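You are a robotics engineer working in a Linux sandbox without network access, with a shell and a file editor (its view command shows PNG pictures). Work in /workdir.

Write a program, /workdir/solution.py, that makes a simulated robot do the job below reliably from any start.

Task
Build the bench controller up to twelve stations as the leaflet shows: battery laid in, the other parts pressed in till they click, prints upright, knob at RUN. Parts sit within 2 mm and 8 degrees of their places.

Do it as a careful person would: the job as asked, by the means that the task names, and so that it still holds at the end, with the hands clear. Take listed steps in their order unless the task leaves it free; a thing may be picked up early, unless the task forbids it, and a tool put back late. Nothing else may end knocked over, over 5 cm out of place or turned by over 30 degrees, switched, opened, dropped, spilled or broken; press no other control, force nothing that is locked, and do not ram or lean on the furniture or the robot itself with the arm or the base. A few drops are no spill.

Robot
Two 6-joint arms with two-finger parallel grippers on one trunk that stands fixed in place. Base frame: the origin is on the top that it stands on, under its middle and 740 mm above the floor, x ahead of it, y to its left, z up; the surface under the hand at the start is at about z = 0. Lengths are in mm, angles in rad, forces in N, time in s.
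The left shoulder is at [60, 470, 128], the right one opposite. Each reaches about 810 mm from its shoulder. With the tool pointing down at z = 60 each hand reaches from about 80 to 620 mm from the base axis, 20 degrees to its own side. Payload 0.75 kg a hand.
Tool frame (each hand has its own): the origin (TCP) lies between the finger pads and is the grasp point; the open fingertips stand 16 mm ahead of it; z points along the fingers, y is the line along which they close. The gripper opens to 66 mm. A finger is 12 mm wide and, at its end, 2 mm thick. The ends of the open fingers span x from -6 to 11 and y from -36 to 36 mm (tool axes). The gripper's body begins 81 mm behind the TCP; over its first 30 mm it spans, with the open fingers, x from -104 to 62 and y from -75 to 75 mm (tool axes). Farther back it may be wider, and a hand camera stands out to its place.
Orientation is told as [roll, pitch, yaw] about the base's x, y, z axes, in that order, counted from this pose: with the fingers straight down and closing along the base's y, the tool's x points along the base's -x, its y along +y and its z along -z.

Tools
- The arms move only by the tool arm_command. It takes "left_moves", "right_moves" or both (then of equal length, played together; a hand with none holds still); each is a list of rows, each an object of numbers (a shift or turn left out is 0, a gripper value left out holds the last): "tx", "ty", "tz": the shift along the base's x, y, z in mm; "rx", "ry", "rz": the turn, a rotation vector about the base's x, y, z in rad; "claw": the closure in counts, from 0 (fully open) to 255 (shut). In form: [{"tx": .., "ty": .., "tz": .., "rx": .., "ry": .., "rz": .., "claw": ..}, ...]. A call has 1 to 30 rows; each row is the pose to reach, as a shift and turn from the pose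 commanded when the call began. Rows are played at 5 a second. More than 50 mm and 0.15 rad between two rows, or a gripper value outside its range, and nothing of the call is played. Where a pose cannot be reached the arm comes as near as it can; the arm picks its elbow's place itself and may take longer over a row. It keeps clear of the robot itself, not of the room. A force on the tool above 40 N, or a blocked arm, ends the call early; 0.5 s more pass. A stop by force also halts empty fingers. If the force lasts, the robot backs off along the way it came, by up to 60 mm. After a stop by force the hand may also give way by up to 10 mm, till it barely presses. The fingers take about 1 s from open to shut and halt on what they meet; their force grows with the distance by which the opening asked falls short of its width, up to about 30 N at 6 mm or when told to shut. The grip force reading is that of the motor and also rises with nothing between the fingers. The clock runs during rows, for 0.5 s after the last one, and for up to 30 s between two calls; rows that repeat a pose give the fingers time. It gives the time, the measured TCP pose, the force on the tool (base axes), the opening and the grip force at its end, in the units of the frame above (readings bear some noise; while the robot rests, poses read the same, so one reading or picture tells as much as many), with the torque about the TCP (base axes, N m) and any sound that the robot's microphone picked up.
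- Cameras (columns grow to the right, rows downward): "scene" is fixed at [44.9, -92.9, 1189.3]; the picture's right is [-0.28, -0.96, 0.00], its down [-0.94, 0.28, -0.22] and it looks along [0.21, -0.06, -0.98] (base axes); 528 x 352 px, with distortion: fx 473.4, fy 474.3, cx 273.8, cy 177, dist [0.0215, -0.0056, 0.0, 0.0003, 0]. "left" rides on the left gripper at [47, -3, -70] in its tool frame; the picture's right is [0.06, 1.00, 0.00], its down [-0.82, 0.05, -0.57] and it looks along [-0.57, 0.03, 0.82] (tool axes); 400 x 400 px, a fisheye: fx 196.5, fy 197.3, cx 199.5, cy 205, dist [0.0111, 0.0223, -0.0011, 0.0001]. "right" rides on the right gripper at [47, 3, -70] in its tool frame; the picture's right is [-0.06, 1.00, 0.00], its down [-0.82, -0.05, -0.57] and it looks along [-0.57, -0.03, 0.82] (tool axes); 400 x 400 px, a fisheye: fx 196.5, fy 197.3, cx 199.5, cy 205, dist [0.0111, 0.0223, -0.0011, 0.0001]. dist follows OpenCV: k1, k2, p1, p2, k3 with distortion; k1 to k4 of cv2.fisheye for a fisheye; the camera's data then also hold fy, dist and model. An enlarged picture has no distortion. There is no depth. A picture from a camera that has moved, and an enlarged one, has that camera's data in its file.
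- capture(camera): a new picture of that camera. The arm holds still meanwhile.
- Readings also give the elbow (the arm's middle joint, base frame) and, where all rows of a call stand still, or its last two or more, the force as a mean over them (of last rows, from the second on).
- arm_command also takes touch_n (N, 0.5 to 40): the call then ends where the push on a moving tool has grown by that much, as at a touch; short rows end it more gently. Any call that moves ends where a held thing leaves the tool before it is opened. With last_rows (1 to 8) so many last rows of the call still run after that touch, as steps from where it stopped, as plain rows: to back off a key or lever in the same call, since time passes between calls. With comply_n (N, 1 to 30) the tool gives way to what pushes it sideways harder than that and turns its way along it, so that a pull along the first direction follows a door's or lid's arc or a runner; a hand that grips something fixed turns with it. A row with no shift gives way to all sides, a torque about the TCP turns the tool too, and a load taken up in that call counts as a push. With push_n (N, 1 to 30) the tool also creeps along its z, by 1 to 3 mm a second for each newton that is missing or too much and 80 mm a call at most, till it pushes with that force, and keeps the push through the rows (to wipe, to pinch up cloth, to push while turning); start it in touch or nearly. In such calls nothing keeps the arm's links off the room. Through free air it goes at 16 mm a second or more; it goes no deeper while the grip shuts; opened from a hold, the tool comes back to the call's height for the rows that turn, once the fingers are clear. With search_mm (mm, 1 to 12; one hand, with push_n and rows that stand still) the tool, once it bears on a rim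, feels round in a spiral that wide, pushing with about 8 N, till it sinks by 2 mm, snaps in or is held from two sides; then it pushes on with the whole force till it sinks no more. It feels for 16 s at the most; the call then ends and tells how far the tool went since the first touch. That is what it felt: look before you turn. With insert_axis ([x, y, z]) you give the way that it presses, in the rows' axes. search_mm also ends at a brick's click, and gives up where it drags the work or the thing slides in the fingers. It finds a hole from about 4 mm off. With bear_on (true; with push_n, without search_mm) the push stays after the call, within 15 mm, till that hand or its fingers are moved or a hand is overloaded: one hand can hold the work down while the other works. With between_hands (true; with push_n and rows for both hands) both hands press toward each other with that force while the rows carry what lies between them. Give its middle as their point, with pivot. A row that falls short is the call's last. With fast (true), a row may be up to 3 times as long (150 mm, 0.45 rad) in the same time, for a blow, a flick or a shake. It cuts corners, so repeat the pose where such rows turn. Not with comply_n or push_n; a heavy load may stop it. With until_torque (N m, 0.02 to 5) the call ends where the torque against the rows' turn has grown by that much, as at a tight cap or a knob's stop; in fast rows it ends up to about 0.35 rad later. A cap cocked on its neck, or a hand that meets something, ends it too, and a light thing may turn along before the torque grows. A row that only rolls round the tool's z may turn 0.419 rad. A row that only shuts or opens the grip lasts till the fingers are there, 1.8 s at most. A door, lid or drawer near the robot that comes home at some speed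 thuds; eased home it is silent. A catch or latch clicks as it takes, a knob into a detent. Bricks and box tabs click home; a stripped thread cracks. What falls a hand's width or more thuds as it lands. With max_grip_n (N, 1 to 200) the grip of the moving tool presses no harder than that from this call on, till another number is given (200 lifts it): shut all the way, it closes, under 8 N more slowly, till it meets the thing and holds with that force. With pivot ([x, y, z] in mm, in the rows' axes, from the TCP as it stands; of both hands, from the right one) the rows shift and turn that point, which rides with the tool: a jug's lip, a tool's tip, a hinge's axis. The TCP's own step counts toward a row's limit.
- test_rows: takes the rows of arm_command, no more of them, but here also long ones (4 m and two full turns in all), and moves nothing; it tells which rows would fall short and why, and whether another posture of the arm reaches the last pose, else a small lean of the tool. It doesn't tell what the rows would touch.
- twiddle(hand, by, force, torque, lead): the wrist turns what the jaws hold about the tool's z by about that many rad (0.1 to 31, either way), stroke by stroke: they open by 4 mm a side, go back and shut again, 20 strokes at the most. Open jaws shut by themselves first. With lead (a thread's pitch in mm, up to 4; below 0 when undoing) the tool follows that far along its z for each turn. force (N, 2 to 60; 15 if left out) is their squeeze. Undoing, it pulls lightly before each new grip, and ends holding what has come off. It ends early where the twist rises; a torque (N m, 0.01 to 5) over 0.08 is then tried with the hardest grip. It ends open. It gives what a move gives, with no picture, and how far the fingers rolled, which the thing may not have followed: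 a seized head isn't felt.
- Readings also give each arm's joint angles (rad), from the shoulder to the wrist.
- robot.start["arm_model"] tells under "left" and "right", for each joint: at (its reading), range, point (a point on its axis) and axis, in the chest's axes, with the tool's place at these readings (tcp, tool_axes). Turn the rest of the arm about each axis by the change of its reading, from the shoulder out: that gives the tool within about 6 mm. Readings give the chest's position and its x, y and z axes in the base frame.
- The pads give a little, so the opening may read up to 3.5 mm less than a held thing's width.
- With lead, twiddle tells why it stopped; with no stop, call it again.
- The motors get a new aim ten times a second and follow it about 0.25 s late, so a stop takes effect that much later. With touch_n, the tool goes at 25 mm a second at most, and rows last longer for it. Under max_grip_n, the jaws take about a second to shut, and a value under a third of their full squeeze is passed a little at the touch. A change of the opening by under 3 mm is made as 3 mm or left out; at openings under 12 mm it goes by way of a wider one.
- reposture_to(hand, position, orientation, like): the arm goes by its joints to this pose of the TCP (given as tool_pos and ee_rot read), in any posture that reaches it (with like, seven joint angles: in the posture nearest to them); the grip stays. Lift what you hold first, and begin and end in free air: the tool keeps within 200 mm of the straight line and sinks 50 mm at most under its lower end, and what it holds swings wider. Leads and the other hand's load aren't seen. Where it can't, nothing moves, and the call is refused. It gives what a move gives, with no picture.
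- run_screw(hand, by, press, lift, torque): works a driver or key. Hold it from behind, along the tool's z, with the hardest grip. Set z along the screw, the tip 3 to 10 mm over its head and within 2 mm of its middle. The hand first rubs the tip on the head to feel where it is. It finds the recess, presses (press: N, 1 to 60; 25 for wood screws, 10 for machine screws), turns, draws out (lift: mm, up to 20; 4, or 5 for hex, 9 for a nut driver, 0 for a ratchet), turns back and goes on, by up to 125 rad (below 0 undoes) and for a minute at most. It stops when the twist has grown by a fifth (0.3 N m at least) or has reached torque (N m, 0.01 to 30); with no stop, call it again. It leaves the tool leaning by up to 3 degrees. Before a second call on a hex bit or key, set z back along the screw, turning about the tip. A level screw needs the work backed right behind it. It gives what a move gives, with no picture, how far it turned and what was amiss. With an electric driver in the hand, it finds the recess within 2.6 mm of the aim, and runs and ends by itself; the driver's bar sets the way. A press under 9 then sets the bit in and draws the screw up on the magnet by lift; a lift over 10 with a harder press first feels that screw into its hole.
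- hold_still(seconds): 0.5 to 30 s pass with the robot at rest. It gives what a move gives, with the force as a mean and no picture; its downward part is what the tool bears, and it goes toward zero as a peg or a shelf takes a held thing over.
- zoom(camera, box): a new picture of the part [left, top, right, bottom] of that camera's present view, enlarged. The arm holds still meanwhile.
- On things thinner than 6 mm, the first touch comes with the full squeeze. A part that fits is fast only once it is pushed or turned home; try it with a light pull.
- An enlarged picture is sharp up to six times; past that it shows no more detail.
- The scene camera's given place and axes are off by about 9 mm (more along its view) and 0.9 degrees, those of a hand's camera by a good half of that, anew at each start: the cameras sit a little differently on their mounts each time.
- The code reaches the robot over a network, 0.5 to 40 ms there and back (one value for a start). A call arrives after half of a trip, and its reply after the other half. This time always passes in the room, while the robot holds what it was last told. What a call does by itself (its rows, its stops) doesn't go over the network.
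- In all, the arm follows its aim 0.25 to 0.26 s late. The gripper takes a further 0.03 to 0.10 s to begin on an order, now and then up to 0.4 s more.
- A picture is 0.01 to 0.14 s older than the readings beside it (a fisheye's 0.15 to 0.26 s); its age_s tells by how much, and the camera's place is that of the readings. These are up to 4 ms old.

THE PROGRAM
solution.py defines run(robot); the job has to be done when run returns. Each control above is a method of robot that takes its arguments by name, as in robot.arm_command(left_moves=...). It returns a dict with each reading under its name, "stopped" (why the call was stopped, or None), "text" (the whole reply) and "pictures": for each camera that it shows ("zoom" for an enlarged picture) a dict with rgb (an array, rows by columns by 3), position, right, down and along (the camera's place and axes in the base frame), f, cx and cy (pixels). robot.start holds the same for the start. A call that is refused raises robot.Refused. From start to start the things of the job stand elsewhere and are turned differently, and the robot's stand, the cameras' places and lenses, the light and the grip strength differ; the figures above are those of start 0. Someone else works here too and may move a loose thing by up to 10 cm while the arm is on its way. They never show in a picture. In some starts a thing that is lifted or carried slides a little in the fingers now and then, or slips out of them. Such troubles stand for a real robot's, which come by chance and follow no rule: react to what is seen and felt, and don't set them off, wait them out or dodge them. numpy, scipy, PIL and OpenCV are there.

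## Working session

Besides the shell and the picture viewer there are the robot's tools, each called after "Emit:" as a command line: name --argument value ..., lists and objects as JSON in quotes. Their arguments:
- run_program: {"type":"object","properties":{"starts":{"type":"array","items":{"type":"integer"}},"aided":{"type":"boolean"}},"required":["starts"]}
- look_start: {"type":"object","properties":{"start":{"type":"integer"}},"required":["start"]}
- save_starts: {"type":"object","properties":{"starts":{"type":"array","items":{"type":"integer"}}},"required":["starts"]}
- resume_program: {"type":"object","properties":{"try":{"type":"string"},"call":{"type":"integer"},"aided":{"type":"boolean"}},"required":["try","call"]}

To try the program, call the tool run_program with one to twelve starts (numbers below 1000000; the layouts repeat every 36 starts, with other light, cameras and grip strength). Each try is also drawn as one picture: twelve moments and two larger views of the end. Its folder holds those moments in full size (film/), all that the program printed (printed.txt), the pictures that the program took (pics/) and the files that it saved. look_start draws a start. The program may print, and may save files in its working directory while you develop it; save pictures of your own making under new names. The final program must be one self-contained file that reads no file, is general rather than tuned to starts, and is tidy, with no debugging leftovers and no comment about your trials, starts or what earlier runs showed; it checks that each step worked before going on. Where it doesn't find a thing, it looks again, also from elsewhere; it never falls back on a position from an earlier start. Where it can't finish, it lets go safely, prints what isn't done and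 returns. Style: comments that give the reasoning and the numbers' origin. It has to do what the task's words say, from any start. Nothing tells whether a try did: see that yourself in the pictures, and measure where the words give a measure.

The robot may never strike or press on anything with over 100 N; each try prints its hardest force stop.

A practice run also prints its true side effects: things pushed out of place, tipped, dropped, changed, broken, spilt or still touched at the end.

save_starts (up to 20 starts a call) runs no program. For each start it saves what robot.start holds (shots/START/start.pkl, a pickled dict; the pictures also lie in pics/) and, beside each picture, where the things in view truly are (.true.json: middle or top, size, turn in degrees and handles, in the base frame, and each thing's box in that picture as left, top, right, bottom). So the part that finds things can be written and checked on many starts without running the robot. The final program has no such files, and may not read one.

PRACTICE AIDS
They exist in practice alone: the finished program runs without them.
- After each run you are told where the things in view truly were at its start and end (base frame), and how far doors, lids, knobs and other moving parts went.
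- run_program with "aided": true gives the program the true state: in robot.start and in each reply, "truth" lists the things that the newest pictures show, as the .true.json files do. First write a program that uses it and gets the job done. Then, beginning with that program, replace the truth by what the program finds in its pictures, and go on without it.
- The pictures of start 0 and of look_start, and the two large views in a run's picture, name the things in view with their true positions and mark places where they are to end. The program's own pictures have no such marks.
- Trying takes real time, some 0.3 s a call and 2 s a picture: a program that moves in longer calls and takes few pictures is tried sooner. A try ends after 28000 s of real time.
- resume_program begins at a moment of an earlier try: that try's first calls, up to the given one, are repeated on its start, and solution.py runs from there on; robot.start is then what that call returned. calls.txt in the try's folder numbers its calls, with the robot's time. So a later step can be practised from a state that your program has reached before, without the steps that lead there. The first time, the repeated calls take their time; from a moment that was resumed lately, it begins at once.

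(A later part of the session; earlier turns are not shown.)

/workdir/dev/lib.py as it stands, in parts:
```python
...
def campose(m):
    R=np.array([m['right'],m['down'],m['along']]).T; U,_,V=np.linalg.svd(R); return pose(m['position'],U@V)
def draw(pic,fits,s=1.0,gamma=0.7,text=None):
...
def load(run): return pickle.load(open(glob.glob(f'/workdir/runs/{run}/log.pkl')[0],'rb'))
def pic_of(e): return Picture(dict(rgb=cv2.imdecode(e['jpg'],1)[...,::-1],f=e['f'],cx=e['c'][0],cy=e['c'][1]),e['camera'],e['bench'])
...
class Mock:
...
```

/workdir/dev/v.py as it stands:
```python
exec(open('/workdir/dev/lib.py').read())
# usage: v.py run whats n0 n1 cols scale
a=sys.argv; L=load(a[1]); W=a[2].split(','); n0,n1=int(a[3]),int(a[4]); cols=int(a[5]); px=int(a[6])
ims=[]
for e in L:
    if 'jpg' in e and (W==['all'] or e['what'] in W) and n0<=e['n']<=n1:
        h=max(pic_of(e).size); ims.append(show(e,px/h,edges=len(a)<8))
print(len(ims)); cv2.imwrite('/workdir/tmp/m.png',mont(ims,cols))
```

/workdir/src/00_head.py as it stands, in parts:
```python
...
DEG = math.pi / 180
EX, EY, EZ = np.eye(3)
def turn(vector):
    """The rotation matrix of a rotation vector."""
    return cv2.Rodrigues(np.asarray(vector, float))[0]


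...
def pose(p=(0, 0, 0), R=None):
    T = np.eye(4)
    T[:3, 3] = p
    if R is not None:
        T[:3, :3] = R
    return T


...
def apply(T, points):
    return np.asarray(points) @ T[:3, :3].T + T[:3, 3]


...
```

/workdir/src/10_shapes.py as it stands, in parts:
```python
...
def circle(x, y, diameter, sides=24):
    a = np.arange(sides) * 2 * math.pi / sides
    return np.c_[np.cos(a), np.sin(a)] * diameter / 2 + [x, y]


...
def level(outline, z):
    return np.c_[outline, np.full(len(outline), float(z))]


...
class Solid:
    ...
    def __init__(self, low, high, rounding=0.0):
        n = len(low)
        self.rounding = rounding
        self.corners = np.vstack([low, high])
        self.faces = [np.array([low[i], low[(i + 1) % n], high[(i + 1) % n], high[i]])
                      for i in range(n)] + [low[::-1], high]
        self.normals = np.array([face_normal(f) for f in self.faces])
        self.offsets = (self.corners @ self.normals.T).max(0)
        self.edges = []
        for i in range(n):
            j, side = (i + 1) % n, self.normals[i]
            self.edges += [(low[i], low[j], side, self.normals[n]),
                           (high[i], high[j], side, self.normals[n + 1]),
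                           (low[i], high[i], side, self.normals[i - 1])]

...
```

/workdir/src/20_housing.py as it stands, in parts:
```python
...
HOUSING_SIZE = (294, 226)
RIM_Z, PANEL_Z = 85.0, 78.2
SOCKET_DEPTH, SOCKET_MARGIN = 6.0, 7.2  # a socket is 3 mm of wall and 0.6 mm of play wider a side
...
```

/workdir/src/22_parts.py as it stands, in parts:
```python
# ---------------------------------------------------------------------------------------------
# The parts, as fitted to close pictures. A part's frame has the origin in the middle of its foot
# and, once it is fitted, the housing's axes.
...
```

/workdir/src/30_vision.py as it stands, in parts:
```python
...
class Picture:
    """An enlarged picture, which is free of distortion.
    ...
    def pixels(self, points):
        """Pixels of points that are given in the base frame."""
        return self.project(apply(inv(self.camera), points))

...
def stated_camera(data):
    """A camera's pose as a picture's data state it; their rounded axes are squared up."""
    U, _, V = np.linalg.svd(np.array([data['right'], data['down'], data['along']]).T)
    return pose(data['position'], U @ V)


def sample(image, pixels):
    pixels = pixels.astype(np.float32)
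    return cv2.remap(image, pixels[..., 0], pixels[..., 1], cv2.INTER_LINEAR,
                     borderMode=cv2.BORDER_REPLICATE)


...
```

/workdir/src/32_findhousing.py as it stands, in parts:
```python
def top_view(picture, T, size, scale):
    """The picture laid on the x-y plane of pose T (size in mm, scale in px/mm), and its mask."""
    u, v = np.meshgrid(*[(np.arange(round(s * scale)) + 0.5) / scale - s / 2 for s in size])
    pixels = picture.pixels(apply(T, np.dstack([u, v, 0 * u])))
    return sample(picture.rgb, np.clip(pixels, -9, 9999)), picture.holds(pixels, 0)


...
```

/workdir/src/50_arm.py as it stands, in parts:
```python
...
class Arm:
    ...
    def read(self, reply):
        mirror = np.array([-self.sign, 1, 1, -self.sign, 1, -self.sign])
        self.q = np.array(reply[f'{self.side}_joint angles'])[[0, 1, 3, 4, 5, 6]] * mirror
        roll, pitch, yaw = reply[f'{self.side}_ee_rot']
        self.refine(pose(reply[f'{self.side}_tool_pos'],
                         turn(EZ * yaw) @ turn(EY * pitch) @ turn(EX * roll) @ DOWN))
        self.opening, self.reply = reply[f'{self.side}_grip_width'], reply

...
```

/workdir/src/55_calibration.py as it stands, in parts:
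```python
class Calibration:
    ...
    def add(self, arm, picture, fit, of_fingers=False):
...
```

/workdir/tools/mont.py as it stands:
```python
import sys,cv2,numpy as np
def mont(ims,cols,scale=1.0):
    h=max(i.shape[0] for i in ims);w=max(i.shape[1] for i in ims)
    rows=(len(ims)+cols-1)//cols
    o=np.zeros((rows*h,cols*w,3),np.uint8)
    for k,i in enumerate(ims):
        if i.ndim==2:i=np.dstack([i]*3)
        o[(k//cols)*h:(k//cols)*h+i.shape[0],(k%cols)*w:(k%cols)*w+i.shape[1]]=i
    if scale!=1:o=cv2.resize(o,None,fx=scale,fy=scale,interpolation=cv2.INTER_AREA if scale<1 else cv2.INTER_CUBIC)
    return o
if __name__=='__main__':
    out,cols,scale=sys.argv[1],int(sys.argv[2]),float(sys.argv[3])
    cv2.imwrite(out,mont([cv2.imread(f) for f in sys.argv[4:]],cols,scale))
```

```bash
cd /workdir && for s in 72 108 144; do echo == $s; cut -c1-220 runs/013_start$s/trace.txt | grep -v '^ *[~^]' | grep -v '^$' | head -60; done
```

```text
== 72
  77  122.4 , xy, 0); opts = []
  File "solution.py", line 1100, in locate
    note('part', arm, pic, fits[0], name=kind.name); trace(kind.name, [round(evidence(f)) for f in fits], fits[0].support, fits[0].T[:3, 3], rotvec(fits[0].T) / DEG)
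IndexError: list index out of range
  80  125.8 d, xy); S = pose(S)
  File "solution.py", line 1100, in locate
    note('part', arm, pic, fits[0], name=kind.name); trace(kind.name, [round(evidence(f)) for f in fits], fits[0].support, fits[0].T[:3, 3], rotvec(fits[0].T) / DEG)
IndexError: list index out of range
  83  129.9 fuse carrier [56, 23, 19, 10, -7, -17, -19] 0.7774025312205222 [592.5 283.1   8.6] [-16.8 -89.8 -16.9]
  83  129.9 ine 1184, in main
    try: f(*a)
  File "solution.py", line 1135, in tumble
    _, s, t, yaw, low, g, P = min(opts, key=lambda o: o[0]); trace('tumble', len(opts), s, t, yaw, low)
ValueError: min() iterable argument is empty
  86  133.7 fuse carrier [-39, -40] 0.25515823321721354 [202.9 153.8  -0.3] [  -0.5    0.1 -175.5]
  86  133.7 grasp [ 0.9 -0.   0.3] [ 0.3  0.  -0.9]
  88  136.4 pre [ 2.  -0.2 -0.6]
  90  137.4 prefit 0.2237247046852787 [ 0.  -1.  -0.6 -0.2 -0.3  2.8]
  91  138.9 at [ 1.2 -0.4 -0.3]
  92  140.3 shut 0.0 23.0
  95  142.6 held 0.0 0.23570337531128419 [ 0.9 -0.5  0.4 -1.9  2.2 -0.9]
  96  146.2 over [-0.2  1.6 48.2  0.4  0.4  0.1] F [-2.2, 6.1, -0.2] w 0.0
  97  147.5 hover [-0.8 -1.2 13.  -0.3  0.7  0.1] F [6.8, -11.8, 1.1] w 0.0
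 100  148.5 held 0.0 0.5372286405770534 [ 0.8 -0.9  2.2  0.3  3.2 -2.8]
 100  148.5 seen [ 1.4 -0.1 10.4 -1.  -2.6  2.8] F [5.8, -12.8, 0.1] w 0.0
 101  149.3 near [-0.4 -0.8 12.3  0.  -0.4 -0. ] F [-6.4, 11.5, -2.2] w 0.0
 102  150.0 near [ 0.2  0.4 11.3  0.1 -0.1 -0. ] F [-4.9, 12.2, -1.6] w 0.0
 103  151.5 in [ 4.1 -0.5  6.   0.4 -0.7 -0.1] F [3.4, -6.3, 7.2] w 0.0
 105  152.5 held 0.0 0.6448095002394323 [ 0.5  0.2 -0.4  0.7 -5.   0.1]
 106  153.3 press 6 [ 5.  -0.7  5.7  0.4 -1.2  0. ] F [6.3, -14.7, 14.2] w 0.0
 107  154.0 press 12 [ 4.8 -0.6  5.6  0.2 -1.1  0.4] F [1.7, -4.3, 15.9] w 0.0
 108  154.7 press 18 [ 4.9 -0.6  5.5  0.2 -1.1  0.4] F [9.0, -17.9, 21.8] w 0.0
 109  155.8    > stops so far: 1, the hardest at 40 N stopped in row 1 (left hand): the force on the tool passed its limit at 40 N (the readings are from after the stop); the commanded pose is now the measured one
 109  155.8 press 24 [ 5.2  1.4  5.9  0.3 -1.4  0.7] F [-0.4, 1.4, 0.8] w 0.0
 110  155.8 call
    r = getattr(s._r, name)(**kw); s._t(r)
Refused: row 1 steps farther than a row can; nothing moved
 110  155.8 cpu 3.995249137
== 108
  77  126.1 green block [9, -7] 0.6102134482066076 [ 513.8 -270.2   -0.6] [-0.2 -1.  51. ]
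  77  126.1 grasp [-1.  0.  0.] [ 0.  0. -1.]
  77  126.1 .travel(arm, arm.reach(raised(T @ g, 45)), opening=min(width + 16, 66))
  File "solution.py", line 977, in travel
    raise Setback(f'no clear way for the {arm.side} arm')
<run_path>.Setback: no clear way for the right arm
  80  130.4 knob [16, -1] 0.5818768403750306 [ 323.  -503.     0.2] [ 0.2 -0.1 -6.5]
  80  130.4 grasp [-0.  1.  0.] [ 0.  0. -1.]
  83  140.6 pre [ 1.1 -0.1 -0.5]
  85  141.6 prefit 0.4882743820080573 [-0.  -1.4  1.  -0.5  0.4  1.4]
  86  143.2 at [1.1 1.3 0.6]
  90  146.5 shut 9.9 33.1
  93  148.9 held 9.9 0.5802785078277355 [ 0.5  0.2 -2.3 -0.5  0.4 -0.1]
  95  157.3 over [ 0.7  0.2 46.9 -0.4 -0.   0.2] F [-5.9, -3.0, -2.5] w 9.9
  96  158.6 hover [-1.4  0.4 19.8 -0.3  0.  -0.2] F [0.2, 0.3, 2.4] w 9.9
  99  159.7 held 9.9 0.5014666032528436 [-1.3 -0.1  1.3  1.2 -2.1 -1.4]
  99  159.7 seen [-1.5 -2.  18.3 -2.7  1.3  1.3] F [0.5, -1.4, 3.2] w 9.9
 100  160.9 near [ 0.1 -0.2  9.9 -0.1  0.2  0.2] F [6.6, 4.2, 0.2] w 9.9
 100  160.9 near [ 0.1 -0.2  9.9 -0.1  0.2  0.2] F [6.6, 4.2, 0.2] w 9.9
 101  162.4 in [ 0.4 -0.   2.7  0.6  0.1  0.3] F [5.1, 3.6, 0.6] w 9.9
 103  163.5 held 9.9 0.5044170066147846 [-0.2  0.4  0.5 -2.3 -0.6  0.6]
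 104  164.2 press 6 [ 0.4 -0.4  1.8  0.6  0.1  0.3] F [5.9, 3.9, 1.9] w 9.9
 105  165.0 press 12 [ 0.3 -0.3  0.7  0.7  0.3  0.3] F [7.0, 4.7, 9.1] w 9.9
 106  165.7 press 18 [ 0.3 -0.3  0.8  0.8  0.   0.3] F [5.3, 3.8, 11.4] w 9.9
 107  166.4    > heard: snap
 107  166.4 press 24 [ 0.3 -0.2  0.4  0.8  0.   0.1] F [9.3, 6.3, 17.9] w 9.9
 108  167.2 relaxed [ 0.5 -0.1  0.   0.7  0.   0.1] F [0.6, 2.4, -14.6] w 9.9
 110  168.2 held 9.9 0.4816387428689042 [-0.1  0.2  0.2 -1.4 -0.7  0.3]
 110  168.2 relaxed [ 0.6 -0.7 -0.  -0.2 -1.2 -0.2] F [2.3, 1.2, -14.5] w 9.9
 111  169.6 open [ 2.1 -2.1 -0.3 -0.5 -1.6 -0.1] F [-0.6, 1.5, -2.5] w 14.8
 114  172.5 done 0.6344245115364543 [-0.2  0.6  5.  -1.   0.6 -1.1]
 129  187.2 cover [283, 75, -506] 0.7927769161234022 [ 430.  -448.5   -0.8] [  0.2   0.4 -84.8]
 129  187.2 grasp [-1.  0.  0.] [ 0.  0. -1.]
 131  193.0 pre [-0.6  1.2 -0.6]
 133  194.0 prefit 0.746934748881939 [ 0.2 -1.5  0.1 -0.2  0.1 -0.3]
 134  195.6 at [-1.   1.8  0.5]
 138  198.8 shut 11.1 33.1
 141  201.2 held 11.1 0.744922216260742 [-1.3 -0.2 -0.  -0.  -0.2  0.4]
 142  204.1 over [-2.3  1.4 49.  -0.1 -0.3  0.2] F [-4.2, -3.6, -3.1] w 11.1
 143  205.5 hover [-0.4  0.5 22.9  0.2 -0.2 -0.1] F [1.4, 0.3, 1.2] w 11.1
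 146  206.5 held 11.1 0.762212403453953 [-0.6 -0.1  0.  -0.2  0.1 -0.6]
 146  206.5 seen [ 0.6  0.2 22.9  0.2 -0.2  0.6] F [-0.3, 0.2, 2.1] w 11.1
 147  207.9 near [ 1.3 -0.8 12.2  0.4  0.2  0.4] F [0.8, 0.8, 2.0] w 11.1
 153  212.3 near [-0.4 -0.5 11.3 -0.1  0.   0.1] F [2.2, 2.0, -1.4] w 11.1
 154  213.8 in [ 0.8  0.6  1.7  0.1 -0.2 -0. ] F [0.4, -0.5, 5.3] w 11.1
 156  214.9 held 11.1 0.7687797973011662 [-0.   0.1 -0.1 -0.   1.4 -0.2]
 157  215.6 press 6 [ 0.6  0.4  0.7  0.2 -0.3 -0. ] F [0.2, -0.9, 9.1] w 11.1
 158  216.4 press 12 [ 0.5  0.4  0.5  0.2 -0.2 -0. ] F [1.7, 0.6, 20.7] w 11.1
 159  217.1    > heard: snap
 159  217.1 press 18 [ 1.3  0.1 -0.5  0.2 -0.2 -0. ] F [1.9, -0.1, 19.9] w 11.1
 160  217.8 relaxed [ 1.2  0.1 -0.6  0.  -0.2 -0. ] F [-2.7, -3.2, 5.0] w 11.1
 162  218.9 held 11.1 0.7238642180988223 [-0.1  0.1 -0.2 -0.4  0.6 -0.5]
 162  218.9 relaxed [ 1.2 -0.1 -0.1  0.3  0.3  0.4] F [-2.4, -2.6, 4.2] w 11.1
 163  219.8 open [ 0.9 -0.2 -0.4  0.3  0.5  0.4] F [-2.5, -2.2, 0.5] w 17.1
 166  222.8 done 0.8281279511802354 [ 0.5 -0.  -1.2 -0.8  0.3 -0.3]
 178  233.9 cpu 4.331705788
== 144
  68  107.9 sensor link [32, -10] 0.8330493283158843 [244.1  50.4  -0.4] [  0.   -0.4 -87.8]
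  68  107.9 grasp [ 1.  -0.   0.2] [ 0.2  0.  -1. ]
  70  113.8 pre [ 1.3 -0.4 -1.5]
  72  114.8 prefit 0.7566639261119829 [-0.4  1.  -0.7 -0.2 -0.4  0.8]
  73  116.4 at [ 0.5 -0.9 -1.3]
  74  117.5 shut 14.8 32.8
  77  119.8 held 14.8 0.8002340127791657 [-0.6 -0.  -1.1  0.4  0.3  0.1]
  78  122.0 over [ 1.4  2.9 46.4  0.   0.2  0.3] F [-6.5, 10.7, -2.6] w 14.8
  79  123.4 hover [-1.2  0.3 15.2 -0.5  0.4  0.2] F [7.7, -13.7, 2.2] w 14.8
  82  124.4 held 14.8 0.7789335547751296 [ 0.3 -0.1 -0.4  0.1 -0.7 -0.1]
  82  124.4 seen [-1.1 -0.1 15.1 -0.5  1.1  0.3] F [7.6, -13.5, 1.9] w 14.8
  83  125.2 near [-0.7  0.7  9.1  0.1  0.4  0. ] F [7.4, -12.6, 1.0] w 14.8
  84  125.9 near [ 0.8 -0.2 10.8  0.  -0.2  0. ] F [7.0, -12.6, 1.1] w 14.8
  85  127.5 in [-0.7  0.1  1.6  0.2 -0.3  0.4] F [8.9, -12.7, 1.3] w 14.8
  87  128.5 held 14.8 0.8348765086937042 [-0.  -0.  -0.  -0.1 -0.1  0.2]
  88  129.3 press 6 [-0.9 -0.1  1.5  0.1 -0.4  0.1] F [1.7, -2.9, -1.3] w 14.8
  89  130.0 press 12 [-0.8 -0.2  1.5 -0.  -0.5  0.1] F [0.8, -1.7, 2.1] w 14.8
  90  130.7 press 18 [-0.7 -0.2  1.3 -0.  -0.5  0.1] F [5.6, -9.6, 9.6] w 14.8
  91  131.5 press 24 [-0.7 -0.1  0.6 -0.  -0.5  0.1] F [10.4, -17.8, 18.0] w 14.8
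  92  132.3    > heard: snap
  92  132.3 press 30 [-0.3  0.4 -0.   0.2 -0.8  0.1] F [13.2, -22.9, 23.9] w 14.8
  93  132.3 call
    r = getattr(s._r, name)(**kw); s._t(r)
Refused: row 1 steps farther than a row can; nothing moved
  96  136.7 cap [22] 0.770411201153031 [155.7 251.3  -2.3] [1.  0.3 6.2]
  96  136.7 grasp [-1.  0.  0.] [ 0.  0. -1.]
  98  141.6 pre [ 0.3 -1.1 -0.7]
 100  142.6 prefit 0.7684615849363126 [ 2.7 -2.   0.5 -0.5 -0.9  7.3]
 101  144.2 at [ 0.5 -0.4  1.2]
 102  145.3 shut 21.8 33.2
 105  147.7 held 21.8 0.5608215300901465 [-2.9 -0.1 -0.9 -1.1 -3.3 -0.6]
 106  150.9 over [-0.   0.1 43.9 -0.   0.7  0.4] F [-3.7, 10.3, -1.9] w 21.8
 107  152.2 hover [ 1.2  0.8 12.6 -0.3  0.8 -0.1] F [4.9, -15.9, 1.3] w 21.8
 110  153.2 held 21.8 0.7981450544014784 [ 0.5 -0.1 -0.8  1.9  1.9  0. ]
 110  153.2 seen [ 1.   0.6 13.2 -2.3  2.6  0. ] F [5.6, -16.5, 1.4] w 21.8
 111  154.1 near [-0.7  1.6 10.8 -0.   0.   0.2] F [4.2, -13.8, 0.6] w 21.8
 115  157.0 near [ 0.8  0.1 10.5  0.1 -0.3 -0.1] F [1.3, -4.6, 2.4] w 21.8
 116  158.5 in [ 0.3 -0.4  1.4 -0.  -0.1 -0.1] F [1.9, -4.3, 2.5] w 21.8
 118  159.5 held 21.8 0.7855636504448991 [-0.   0.   1.5 -0.6  0.1  0.1]
 119  160.5 press 6 [ 0.4 -0.5  1.  -0.  -0.1  0. ] F [-2.2, 6.3, 7.3] w 21.8
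 120  161.2 press 12 [ 0.6 -0.3  0.1 -0.1  0.   0. ] F [-1.4, 5.5, 15.4] w 21.8
 121  162.0 press 18 [ 0.6 -0.4  0.1 -0.1 -0.2  0.2] F [3.3, -8.3, 23.9] w 21.8
 122  162.7 press 24 [ 0.6 -0.4  0.1 -0.1 -0.4  0.2] F [5.0, -12.4, 31.2] w 21.8
 123  163.5 press 30 [ 0.6 -0.4  0.1 -0.1 -0.4  0.2] F [1.8, -3.1, 31.7] w 21.8
 124  164.5    > stops so far: 1, the hardest at 41 N stopped in row 1 (left hand): the force on the tool passed its limit at 41 N (the readings are from after the stop); the commanded pose is now the measured one
 124  164.5 press 36 [ 0.5 -0.4  0.2 -0.3 -0.5  0.3] F [2.8, -8.2, 6.0] w 21.8
 125  165.2    > stops so far: 1, the hardest at 41 N
 125  165.2 relaxed [ 0.4 -0.3  0.2 -0.2 -0.4  0.3] F [1.4, -2.9, 7.4] w 21.8
 126  166.2    > stops so far: 1, the hardest at 41 N
 127  166.2 held 21.8 0.7849309103099922 [-0.1  0.   1.6 -0.8 -0.1 -0.3]
 127  166.2 relaxed [ 1.   0.1 -1.4  0.9 -0.5  0.4] F [0.8, 0.8, 7.7] w 21.8
 128  167.5    > heard: snap stops so far: 1, the hardest at 41 N
 128  167.5 open [ 0.4  2.4 -1.   1.2 -0.5  0.7] F [2.2, -3.0, 5.9] w 28.9
 129  169.4    > stops so far: 1, the hardest at 41 N
 130  170.5    > stops so far: 1, the hardest at 41 N
 131  170.5 done 0.7544195720229901 [ 0.6  0.2 -2.3 -0.3 -0.5 -0.3]
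```

```bash
cd /workdir && tail -12 runs/013_start144/trace.txt | cut -c1-200; python dev/v.py '013*144' pre,held,done,seated 96 200 6 260; cp tmp/m.png tmp/m2.png;  python dev/v.py '013*108' pre,held,done,seated 80 200 6 260
```

```text
 140  180.8    > stops so far: 1, the hardest at 41 N
 141  181.8    > stops so far: 1, the hardest at 41 N
 143  181.8 ion.py", line 1184, in main
    try: f(*a)
         ~^^^^
  File "solution.py", line 1142, in job
    T = locate(b, arm, kind, xy); S = pose(S)
  File "solution.py", line 1097, in locate
    q = next(b.viewpoints(arm, p, 70 if kind is not COVER else 180)); b.travel(arm, q, opening=66)
StopIteration

 143  181.8 cpu 2.999250859
9
18
```

View /workdir/tmp/m2.png

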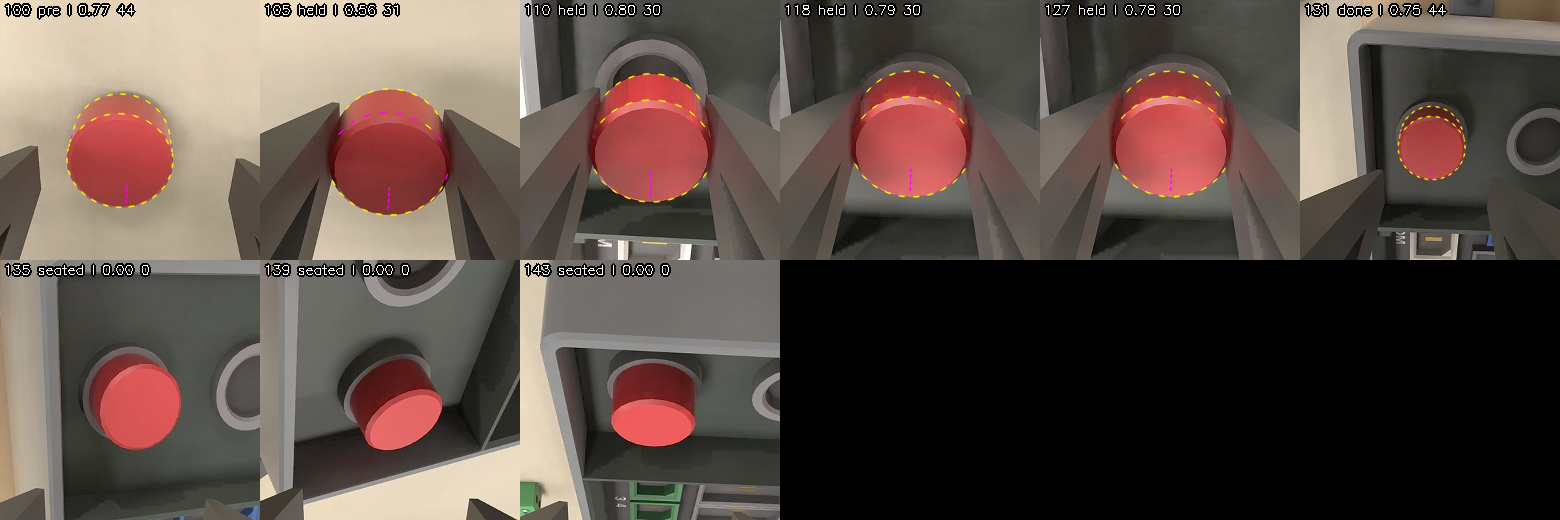

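View /workdir/tmp/m.png

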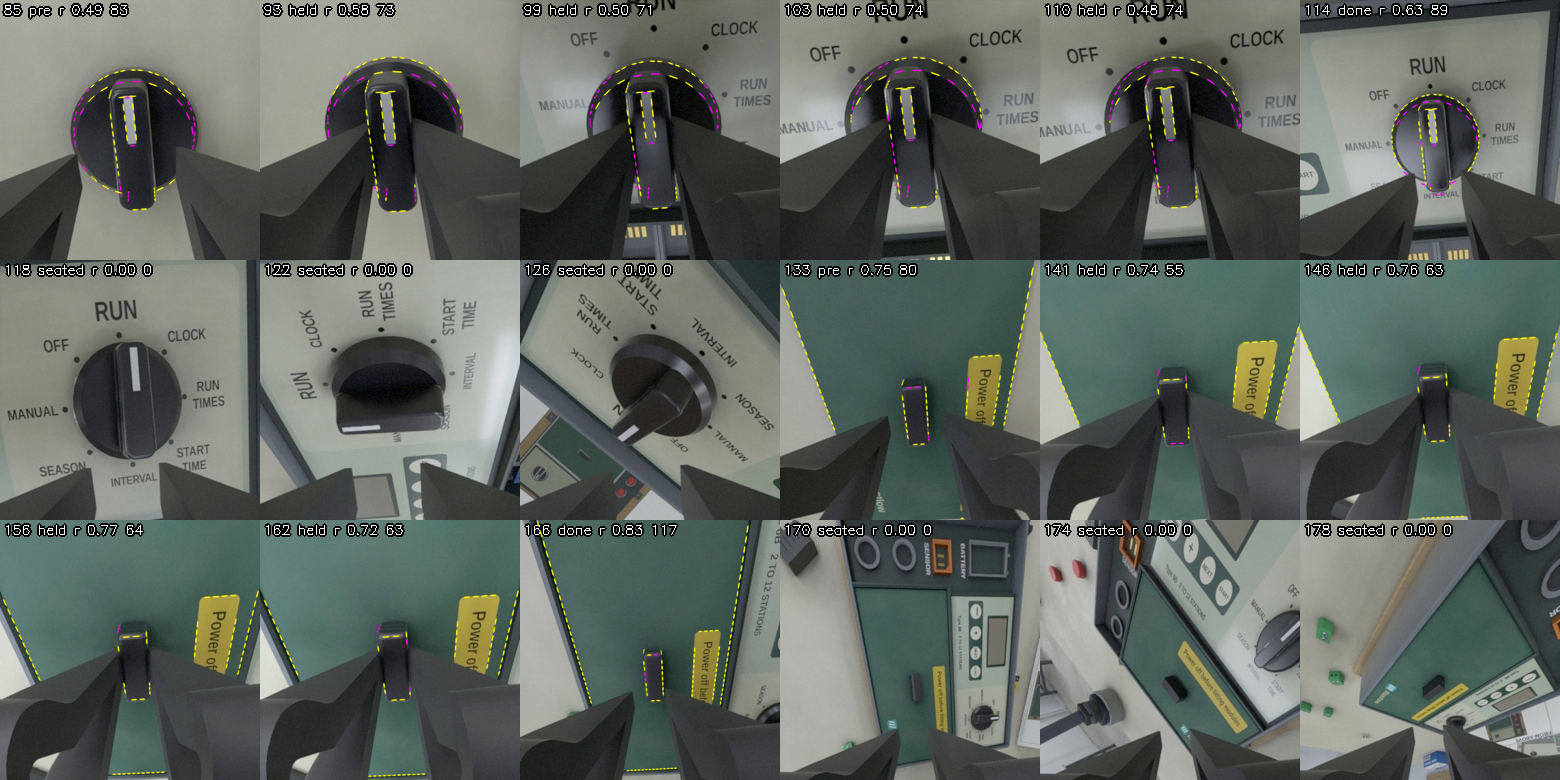

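```bash
cd /workdir
cat dev/dims.py; cat > dev/t.py <<'EOF'
exec(open('/workdir/dev/lib.py').read())
import json
S=set()
for f in glob.glob('shots/*/pics/*.true.json'):
    for t in json.load(open(f))['things']: S.add((t['name'],tuple(t.get('size',()))))
print(S)
ims=[]
for r,ns in(('013*144',(139,143)),('013*108',(122,126,118))):
    for e in load(r):
        if e['what']=='seated' and e['n'] in ns: p=pic_of(e);ims.append(draw(p,[],1.9,0.5)[130:630,130:630])
e=[e for e in load('012*') if e['what']=='done'][0];ims.append(draw(pic_of(e),[],3,0.7)[0:500,380:880])
cv2.imwrite('tmp/m.png',mont(ims,3))
EOF
python dev/t.py
```

```text
exec(open('dev/lib.py').read())
import inspect
L=load('011*');B=recal(L)
L+=[dict(e,xy=(155,250)) for e in load('010*') if e.get('name')=='cap'];L+=[dict(e,xy=(223,-352)) for e in load('010*') if e.get('name')=='green'];L=[e for e in L if e.get('xy') not in((158,250),(218,-355))]
K=dict(white=(WHITE_BLOCK,block_shape),knob=(KNOB,knob_shape),green=(GREEN_BLOCK,block_shape),cover=(COVER,cover_shape),cap=(CAP,cap_shape),module=(MODULE,module_shape),fuse=(FUSE,fuse_shape),link=(LINK,link_shape),battery=(BATTERY,battery_shape))
def views(name):
    k=K[name][0];out=[];k.rests=k.rests[1:3] if name=='module' else k.rests[1:3] if name=='fuse' else k.rests[:1]
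    for xy in {e['xy'] for e in L if e.get('name')==name and e['what']=='part'}:
        P=[pic_of(e) for e in L if e['what']=='part' and e['xy']==xy]
        for p in P: p.bench=np.percentile(p.rgb.reshape(-1,3),70,0)
        C=[f.T for p in P[:5] for f in find_part(p,k,np.array([*xy,0.]),35,slack=2)[:3]]
        S=[[fit_lying(p,k,T,(),3,2) for p in P] for T in C]
        best=max(S,key=lambda F:sum(map(evidence,F)));print(name,xy,apply(best[0].T,k.shape.middle),best[0].T[2,:3])
        out+=[[p,f.T] for p,f in zip(P,best)]
    return out
def level_T(k,T):
    r=max(k.rests,key=lambda r:r[2,:3]@T[2,:3]);M=T[:3,:3]@r[:3,:3].T
    return pose(apply(T,k.shape.middle)*[1,1,0],Rz(math.atan2(M[1,0],M[0,0])))@r
def fitdims(name,V,keys,init={},steps=(1.0,0.5,0.2)):
    k0,fn=K[name];P={n:p.default for n,p in inspect.signature(fn).parameters.items()};P.update(init)
    def score(P,reach,upd=False):
        k=Kind(name,fn(**P),k0.colour);s=0;F=[]
        for v in V:
            p=v[0];T=v[1];hold=stiffness([10,10,.7,.005,.005,.2],pose(-apply(T,k.shape.middle))@T)
            f=fit_edges(p,k.shape,T,hold,reach,prior=level_T(k,T));F.append(f);s+=evidence(f)
            if upd: v[1]=f.T
        return s/len(V),F
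    for st in steps:
        score(P,8,True)
        for n in keys:
            c=[(score({**P,n:P[n]+j*st},4 if st>.3 else 2)[0],P[n]+j*st) for j in ((-3,-2,-1,0,1,2,3) if st>=1 else (-2,-1,0,1,2)) if P[n]+j*st>0 or n in('sy','y0','lx','hx','hy','f0','v0','x','y','x0')]
            P[n]=round(max(c)[1],2);score(P,4,True)
    s,F=score(P,3);print(name,'%.2f'%s,np.array([f.support for f in F]),P,'z',np.array([f.T[2,3] for f in F]),flush=True)
    return [draw(v[0],f,1)[60:340,60:340] for v,f in zip(V,F)]
if __name__=='__main__':
    jobs=dict(knob='d d2 h fx fy top fr ly lw ld',module='h cut fx fy f0 top r fr ly lw ld v0 pitch vw vh vz',white='cut h r sx sy sz sl sw hx hz hw hh',green='cut h r sx sy sz sl sw hx hz hw hh',cap='d z h r sd',fuse='cut h r x y',link='cut h r x0 y',battery='w y1 h r by bw bd',cover='w d h fx fy top hx hy fr lx ly lw ld')
    for n in sys.argv[1:]:
        ims=fitdims(n,views(n),jobs[n].split(),{},(.5,.5,.2) if n in('knob','cover') else (.3,.15));pickle.dump(ims,open(f'tmp/dim_{n}.pkl','wb'))
{('orange sensor link', (22.0, 16.0, 18.0)), ('red blanking cap', (24.0, 24.0, 17.0)), ('two-station module', (22.0, 44.0, 32.0)), ('green terminal block', (20.0, 16.0, 19.0)), ('blue fuse carrier', (16.0, 30.0, 21.0)), ('backup battery', (26.0, 48.0, 17.0)), ('white terminal block', (20.0, 16.0, 19.0))}
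```

View /workdir/tmp/m.png

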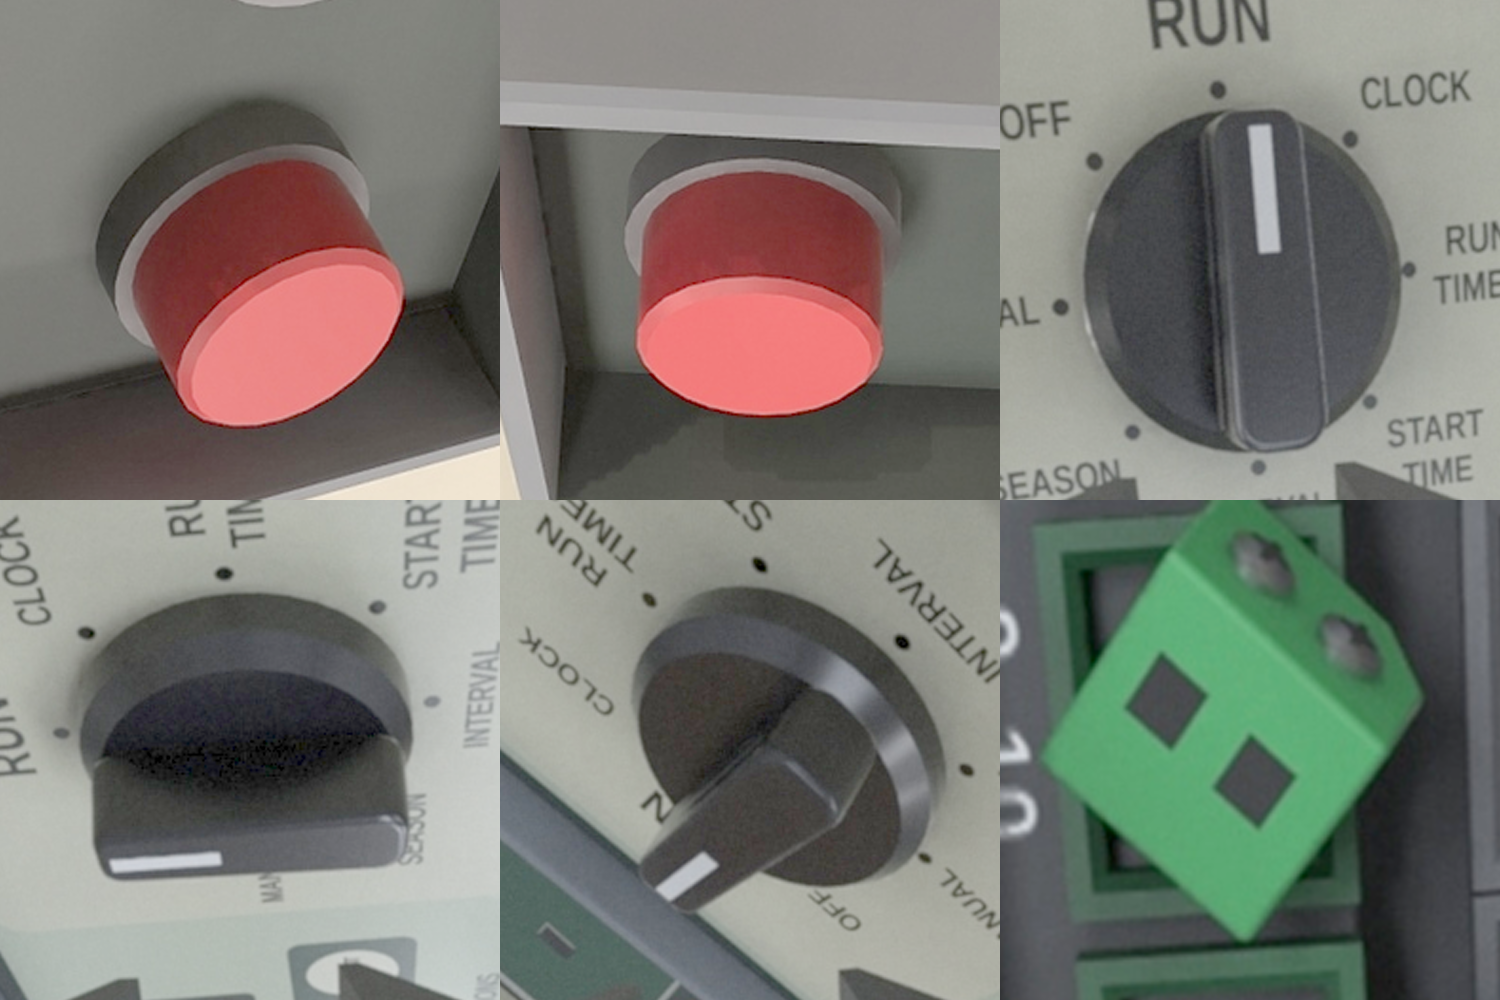

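```bash
cd /workdir && sed -i 's/side, self.normals\[i - 1\])\]/side, self.normals[(i - 1) % n])]/' src/10_shapes.py && cat > dev/t.py <<'EOF'
exec(open('/workdir/dev/lib.py').read())
from scipy.optimize import minimize
L,H=pickle.load(open('tmp/r11.pkl','rb'))
P=[pic_of(e) for e in L if e.get('name')=='leaflet']+[pic_of(e) for e in L if e['what']=='housing'][:16]
def F(x): return H@pose((-30,x[0],0),turn(EZ*x[1]*DEG)@turn(EX*x[2]*DEG))@pose((0,130,0))
def views(x,s=.5,size=(400,240)):
    out=[]
    for p in P:
        im,m=top_view(p,F(x),size,s); out.append((im,m))
    return out
x0=[235,-7,60]
P=[p for p,(im,m) in zip(P,views(x0)) if m.mean()>.3];print(len(P))
def cost(x):
    V=views(x);s=0;n=0
    G=[(cv2.GaussianBlur(im.mean(2),(0,0),1)-cv2.GaussianBlur(im.mean(2),(0,0),5),m) for im,m in V]
    for (a,ma),(b,mb) in itertools.combinations(G,2):
        m=ma&mb
        if m.sum()>500: s+=np.corrcoef(a[m],b[m])[0,1]*m.sum();n+=m.sum()
    return -s/n
best=min(((cost([v,-7,l]),v,l) for v in (225,235,245) for l in range(35,90,4)));print(best)
r=minimize(cost,[best[1],-7,best[2]],method='Nelder-Mead');print(r.x,r.fun)
V=views(r.x,1,(520,420))
lay=pickle.load(open('tmp/lay.pkl','rb'));print(type(lay),[type(v) for v in lay[0]])
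ims=[]
for im,m in V[:6]:
    im=(im*m[...,None])[::-1,:,::-1].astype(np.uint8).copy()
    for u in range(-250,251,50):
        for v in range(-50,301,50): cv2.circle(im,(260+u,210+130-v),2,(0,0,255),-1)
    ims.append(im)
cv2.imwrite('tmp/m.png',mont(ims,3))
EOF
python dev/t.py
```

```text
16
(np.float64(-0.6661849462660175), 225, 59)
[228.68  -8.08  60.11] -0.7204397359422153
<class 'dict'> [<class 'numpy.ndarray'>, <class 'list'>, <class 'numpy.float64'>]
```

View /workdir/tmp/m.png

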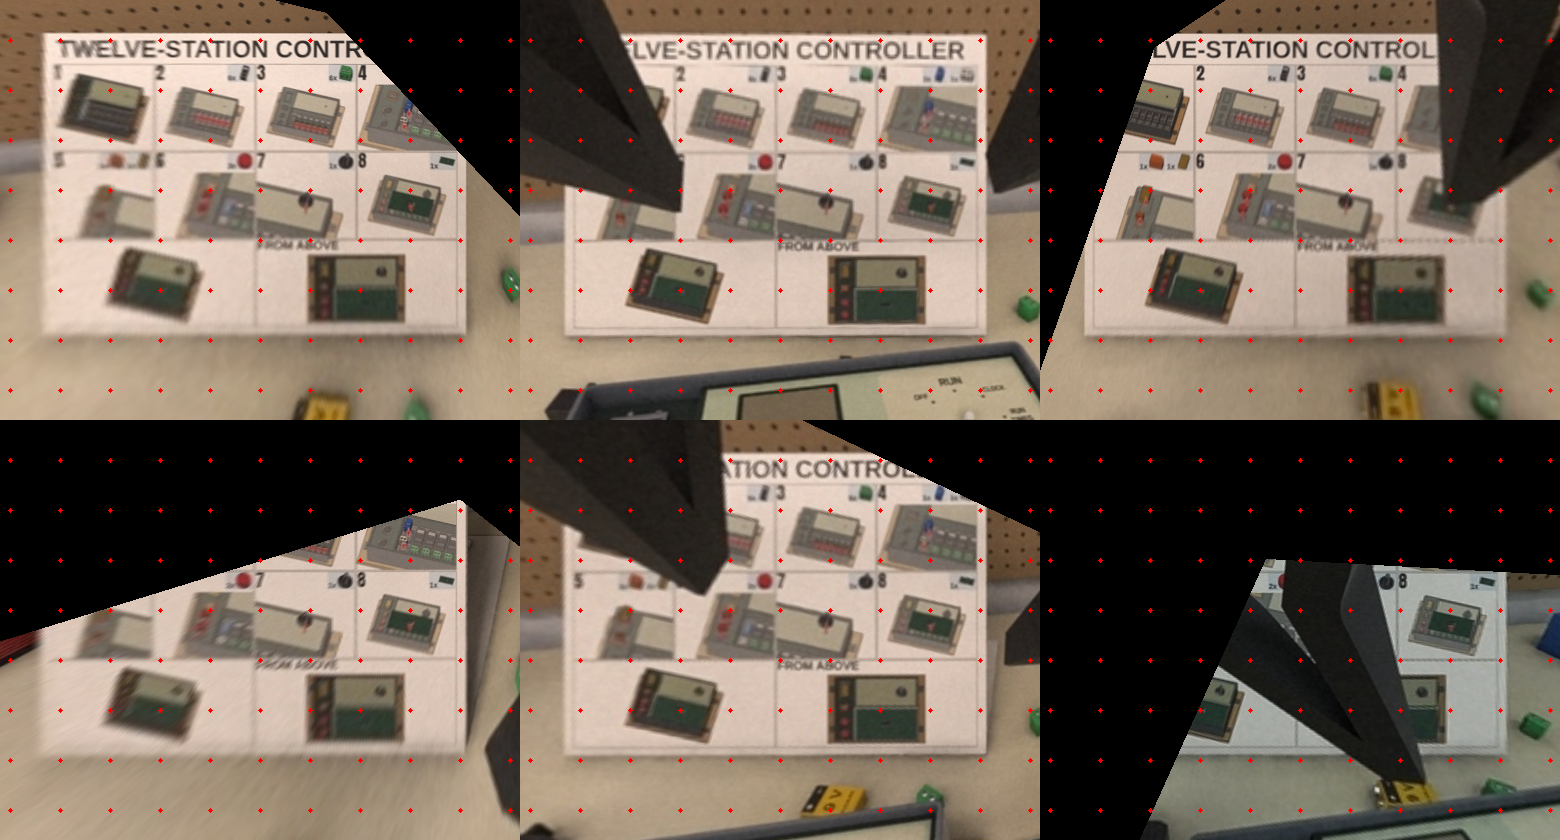

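```bash
cd /workdir
cat >> src/32_findhousing.py <<'EOF'
def find_leaflet(picture, housing):
    """The leaflet's pose in the housing's frame: x along its foot, y up its slope.

    It stands behind the housing, and the two dark figures in its lowest row give it away.
    """
    spots = np.array(list(itertools.product(np.arange(-204, 205, 12), np.arange(12, 97, 12))))
    dark = (np.abs(np.abs(spots) - [101, 53]) < [46, 33]).all(1)
    grey = cv2.GaussianBlur(picture.rgb.mean(2), (0, 0), 1)
    shifts = level(np.array(list(itertools.product(range(-120, 121, 4), range(160, 341, 3)))), 0)
    guesses = []
    for yaw in np.arange(-20, 20.1, 1.25) * DEG:
        T = pose(R=turn(EZ * yaw) @ turn(EX * LEAFLET_SLOPE))
        seen = sample(grey, picture.pixels(apply(housing, apply(T, level(spots, 0)) + shifts[:, None])))
        score = seen[:, ~dark].mean(1) - seen[:, dark].mean(1)
        guesses.append((score.max(), pose(shifts[score.argmax()]) @ T))
    return max(guesses, key=lambda guess: guess[0])[1]


EOF
sed -i 's/^RIM_Z, PANEL_Z = 85.0, 78.2/RIM_Z, PANEL_Z = 85.0, 78.2\nLEAFLET_SLOPE = 60 * DEG/' src/20_housing.py
cat > dev/t.py <<'EOF'
exec(open('/workdir/dev/lib.py').read())
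lay=pickle.load(open('tmp/lay.pkl','rb'));ims=[]
for k in range(18):
    H,truth,sup=lay[k];d=Mock(k).start['pictures']['scene'];p=Picture(d,stated_camera(d))
    t=time.time();F=find_leaflet(p,H);print(k,'%.2f'%sup,H[:3,3],F[:2,3],(H@F)[:2,3],math.atan2(F[1,0],F[0,0])/DEG,round(time.time()-t,1),d['position'])
    s=.24;im,m=top_view(p,pose((450,0,0),turn(-EZ*math.pi/2)),(1600,1100),s);im=(im*m[...,None])[::-1,:,::-1].astype(np.uint8).copy()
    px=lambda X:(int((800-X[1])*s),int((1000-X[0])*s))
    a,b=apply(H@F,[(-210,7,0),(210,7,0)]);cv2.line(im,px(a),px(b),(0,0,255))
    for x in range(0,1000,100): cv2.circle(im,px((x,0)),1,(0,255,255));cv2.circle(im,px((x,470)),1,(0,255,255));cv2.circle(im,px((x,-470)),1,(0,255,255))
    cv2.putText(im,str(k),(3,14),0,.5,(0,255,255));ims.append(im)
cv2.imwrite('tmp/m.png',mont(ims[:16],4))
EOF
python dev/t.py
```

```text
0 0.57 [ 347.09 -151.62   -0.  ] [-36. 226.] [ 573.09 -115.62] -8.75 1.7 [  44.9  -92.9 1189.3]
1 0.16 [454.06 458.91   0.  ] [-32. 286.] [740.06 490.91] 7.499999999999999 1.7 [-110.3 -680.1 1330.8]
2 0.55 [307.64  87.18   0.  ] [-48. 232.] [539.64 135.18] 1.25 1.8 [-111.5 -509.9  949.1]
3 0.51 [316.03  83.88   0.  ] [-52. 226.] [542.03 135.88] 1.25 1.8 [-293.4 -530.4  797.5]
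4 0.57 [ 372.67 -158.15   -0.  ] [-44. 232.] [ 604.67 -114.15] 0.0 1.8 [ -55.1  441.4 1074.3]
5 0.54 [361.73  47.82  -0.  ] [ 52. 226.] [587.73  -4.18] 0.0 1.8 [-121.2 -432.2  974.7]
6 0.22 [632.74 239.64   0.  ] [-120.  271.] [903.74 359.64] -20.0 1.7 [-190.4 -713.   823. ]
7 0.53 [360.67 158.77  -0.  ] [ 28. 211.] [571.67 130.77] -5.0 1.7 [-357.2 -537.6  753.6]
8 0.38 [353.71 -49.81   0.  ] [-24. 256.] [609.71 -25.81] -2.5 1.7 [-122.8  686.4  894.4]
9 0.36 [366.58  59.16   0.  ] [  0. 238.] [604.58  59.16] -7.499999999999999 1.8 [ -63.3 -506.2  999.6]
10 0.17 [  91.67 -426.88    0.  ] [-116.  265.] [ 356.67 -310.88] 20.0 1.8 [-135.1  796.3  850.7]
11 0.18 [112.47 442.3    0.  ] [ 32. 271.] [383.47 410.3 ] -20.0 1.8 [ -94.1 -626.1 1012.7]
12 0.44 [350.06  37.31  -0.  ] [-16. 241.] [591.06  53.31] 0.0 1.8 [-199.6  806.9 1188.2]
13 0.14 [101.77 429.7    0.  ] [-112.  310.] [411.77 541.7 ] 20.0 1.8 [-206.  -757.8  777.5]
14 0.53 [357.37 111.31  -0.  ] [-20. 226.] [583.37 131.31] -1.25 1.8 [-213.8 -430.2  939.5]
15 0.20 [ 567.07 -503.24    0.  ] [ 48. 301.] [ 868.07 -551.24] 20.0 1.7 [ -36.   578.1 1023.8]
16 0.18 [ 96.16 508.24   0.  ] [ 24. 328.] [424.16 484.24] -20.0 1.7 [-279.9 -939.8 1206.7]
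17 0.41 [337.14  65.59   0.  ] [ 20. 256.] [593.14  45.59] 0.0 1.7 [-293.5 -504.5  965.9]
```

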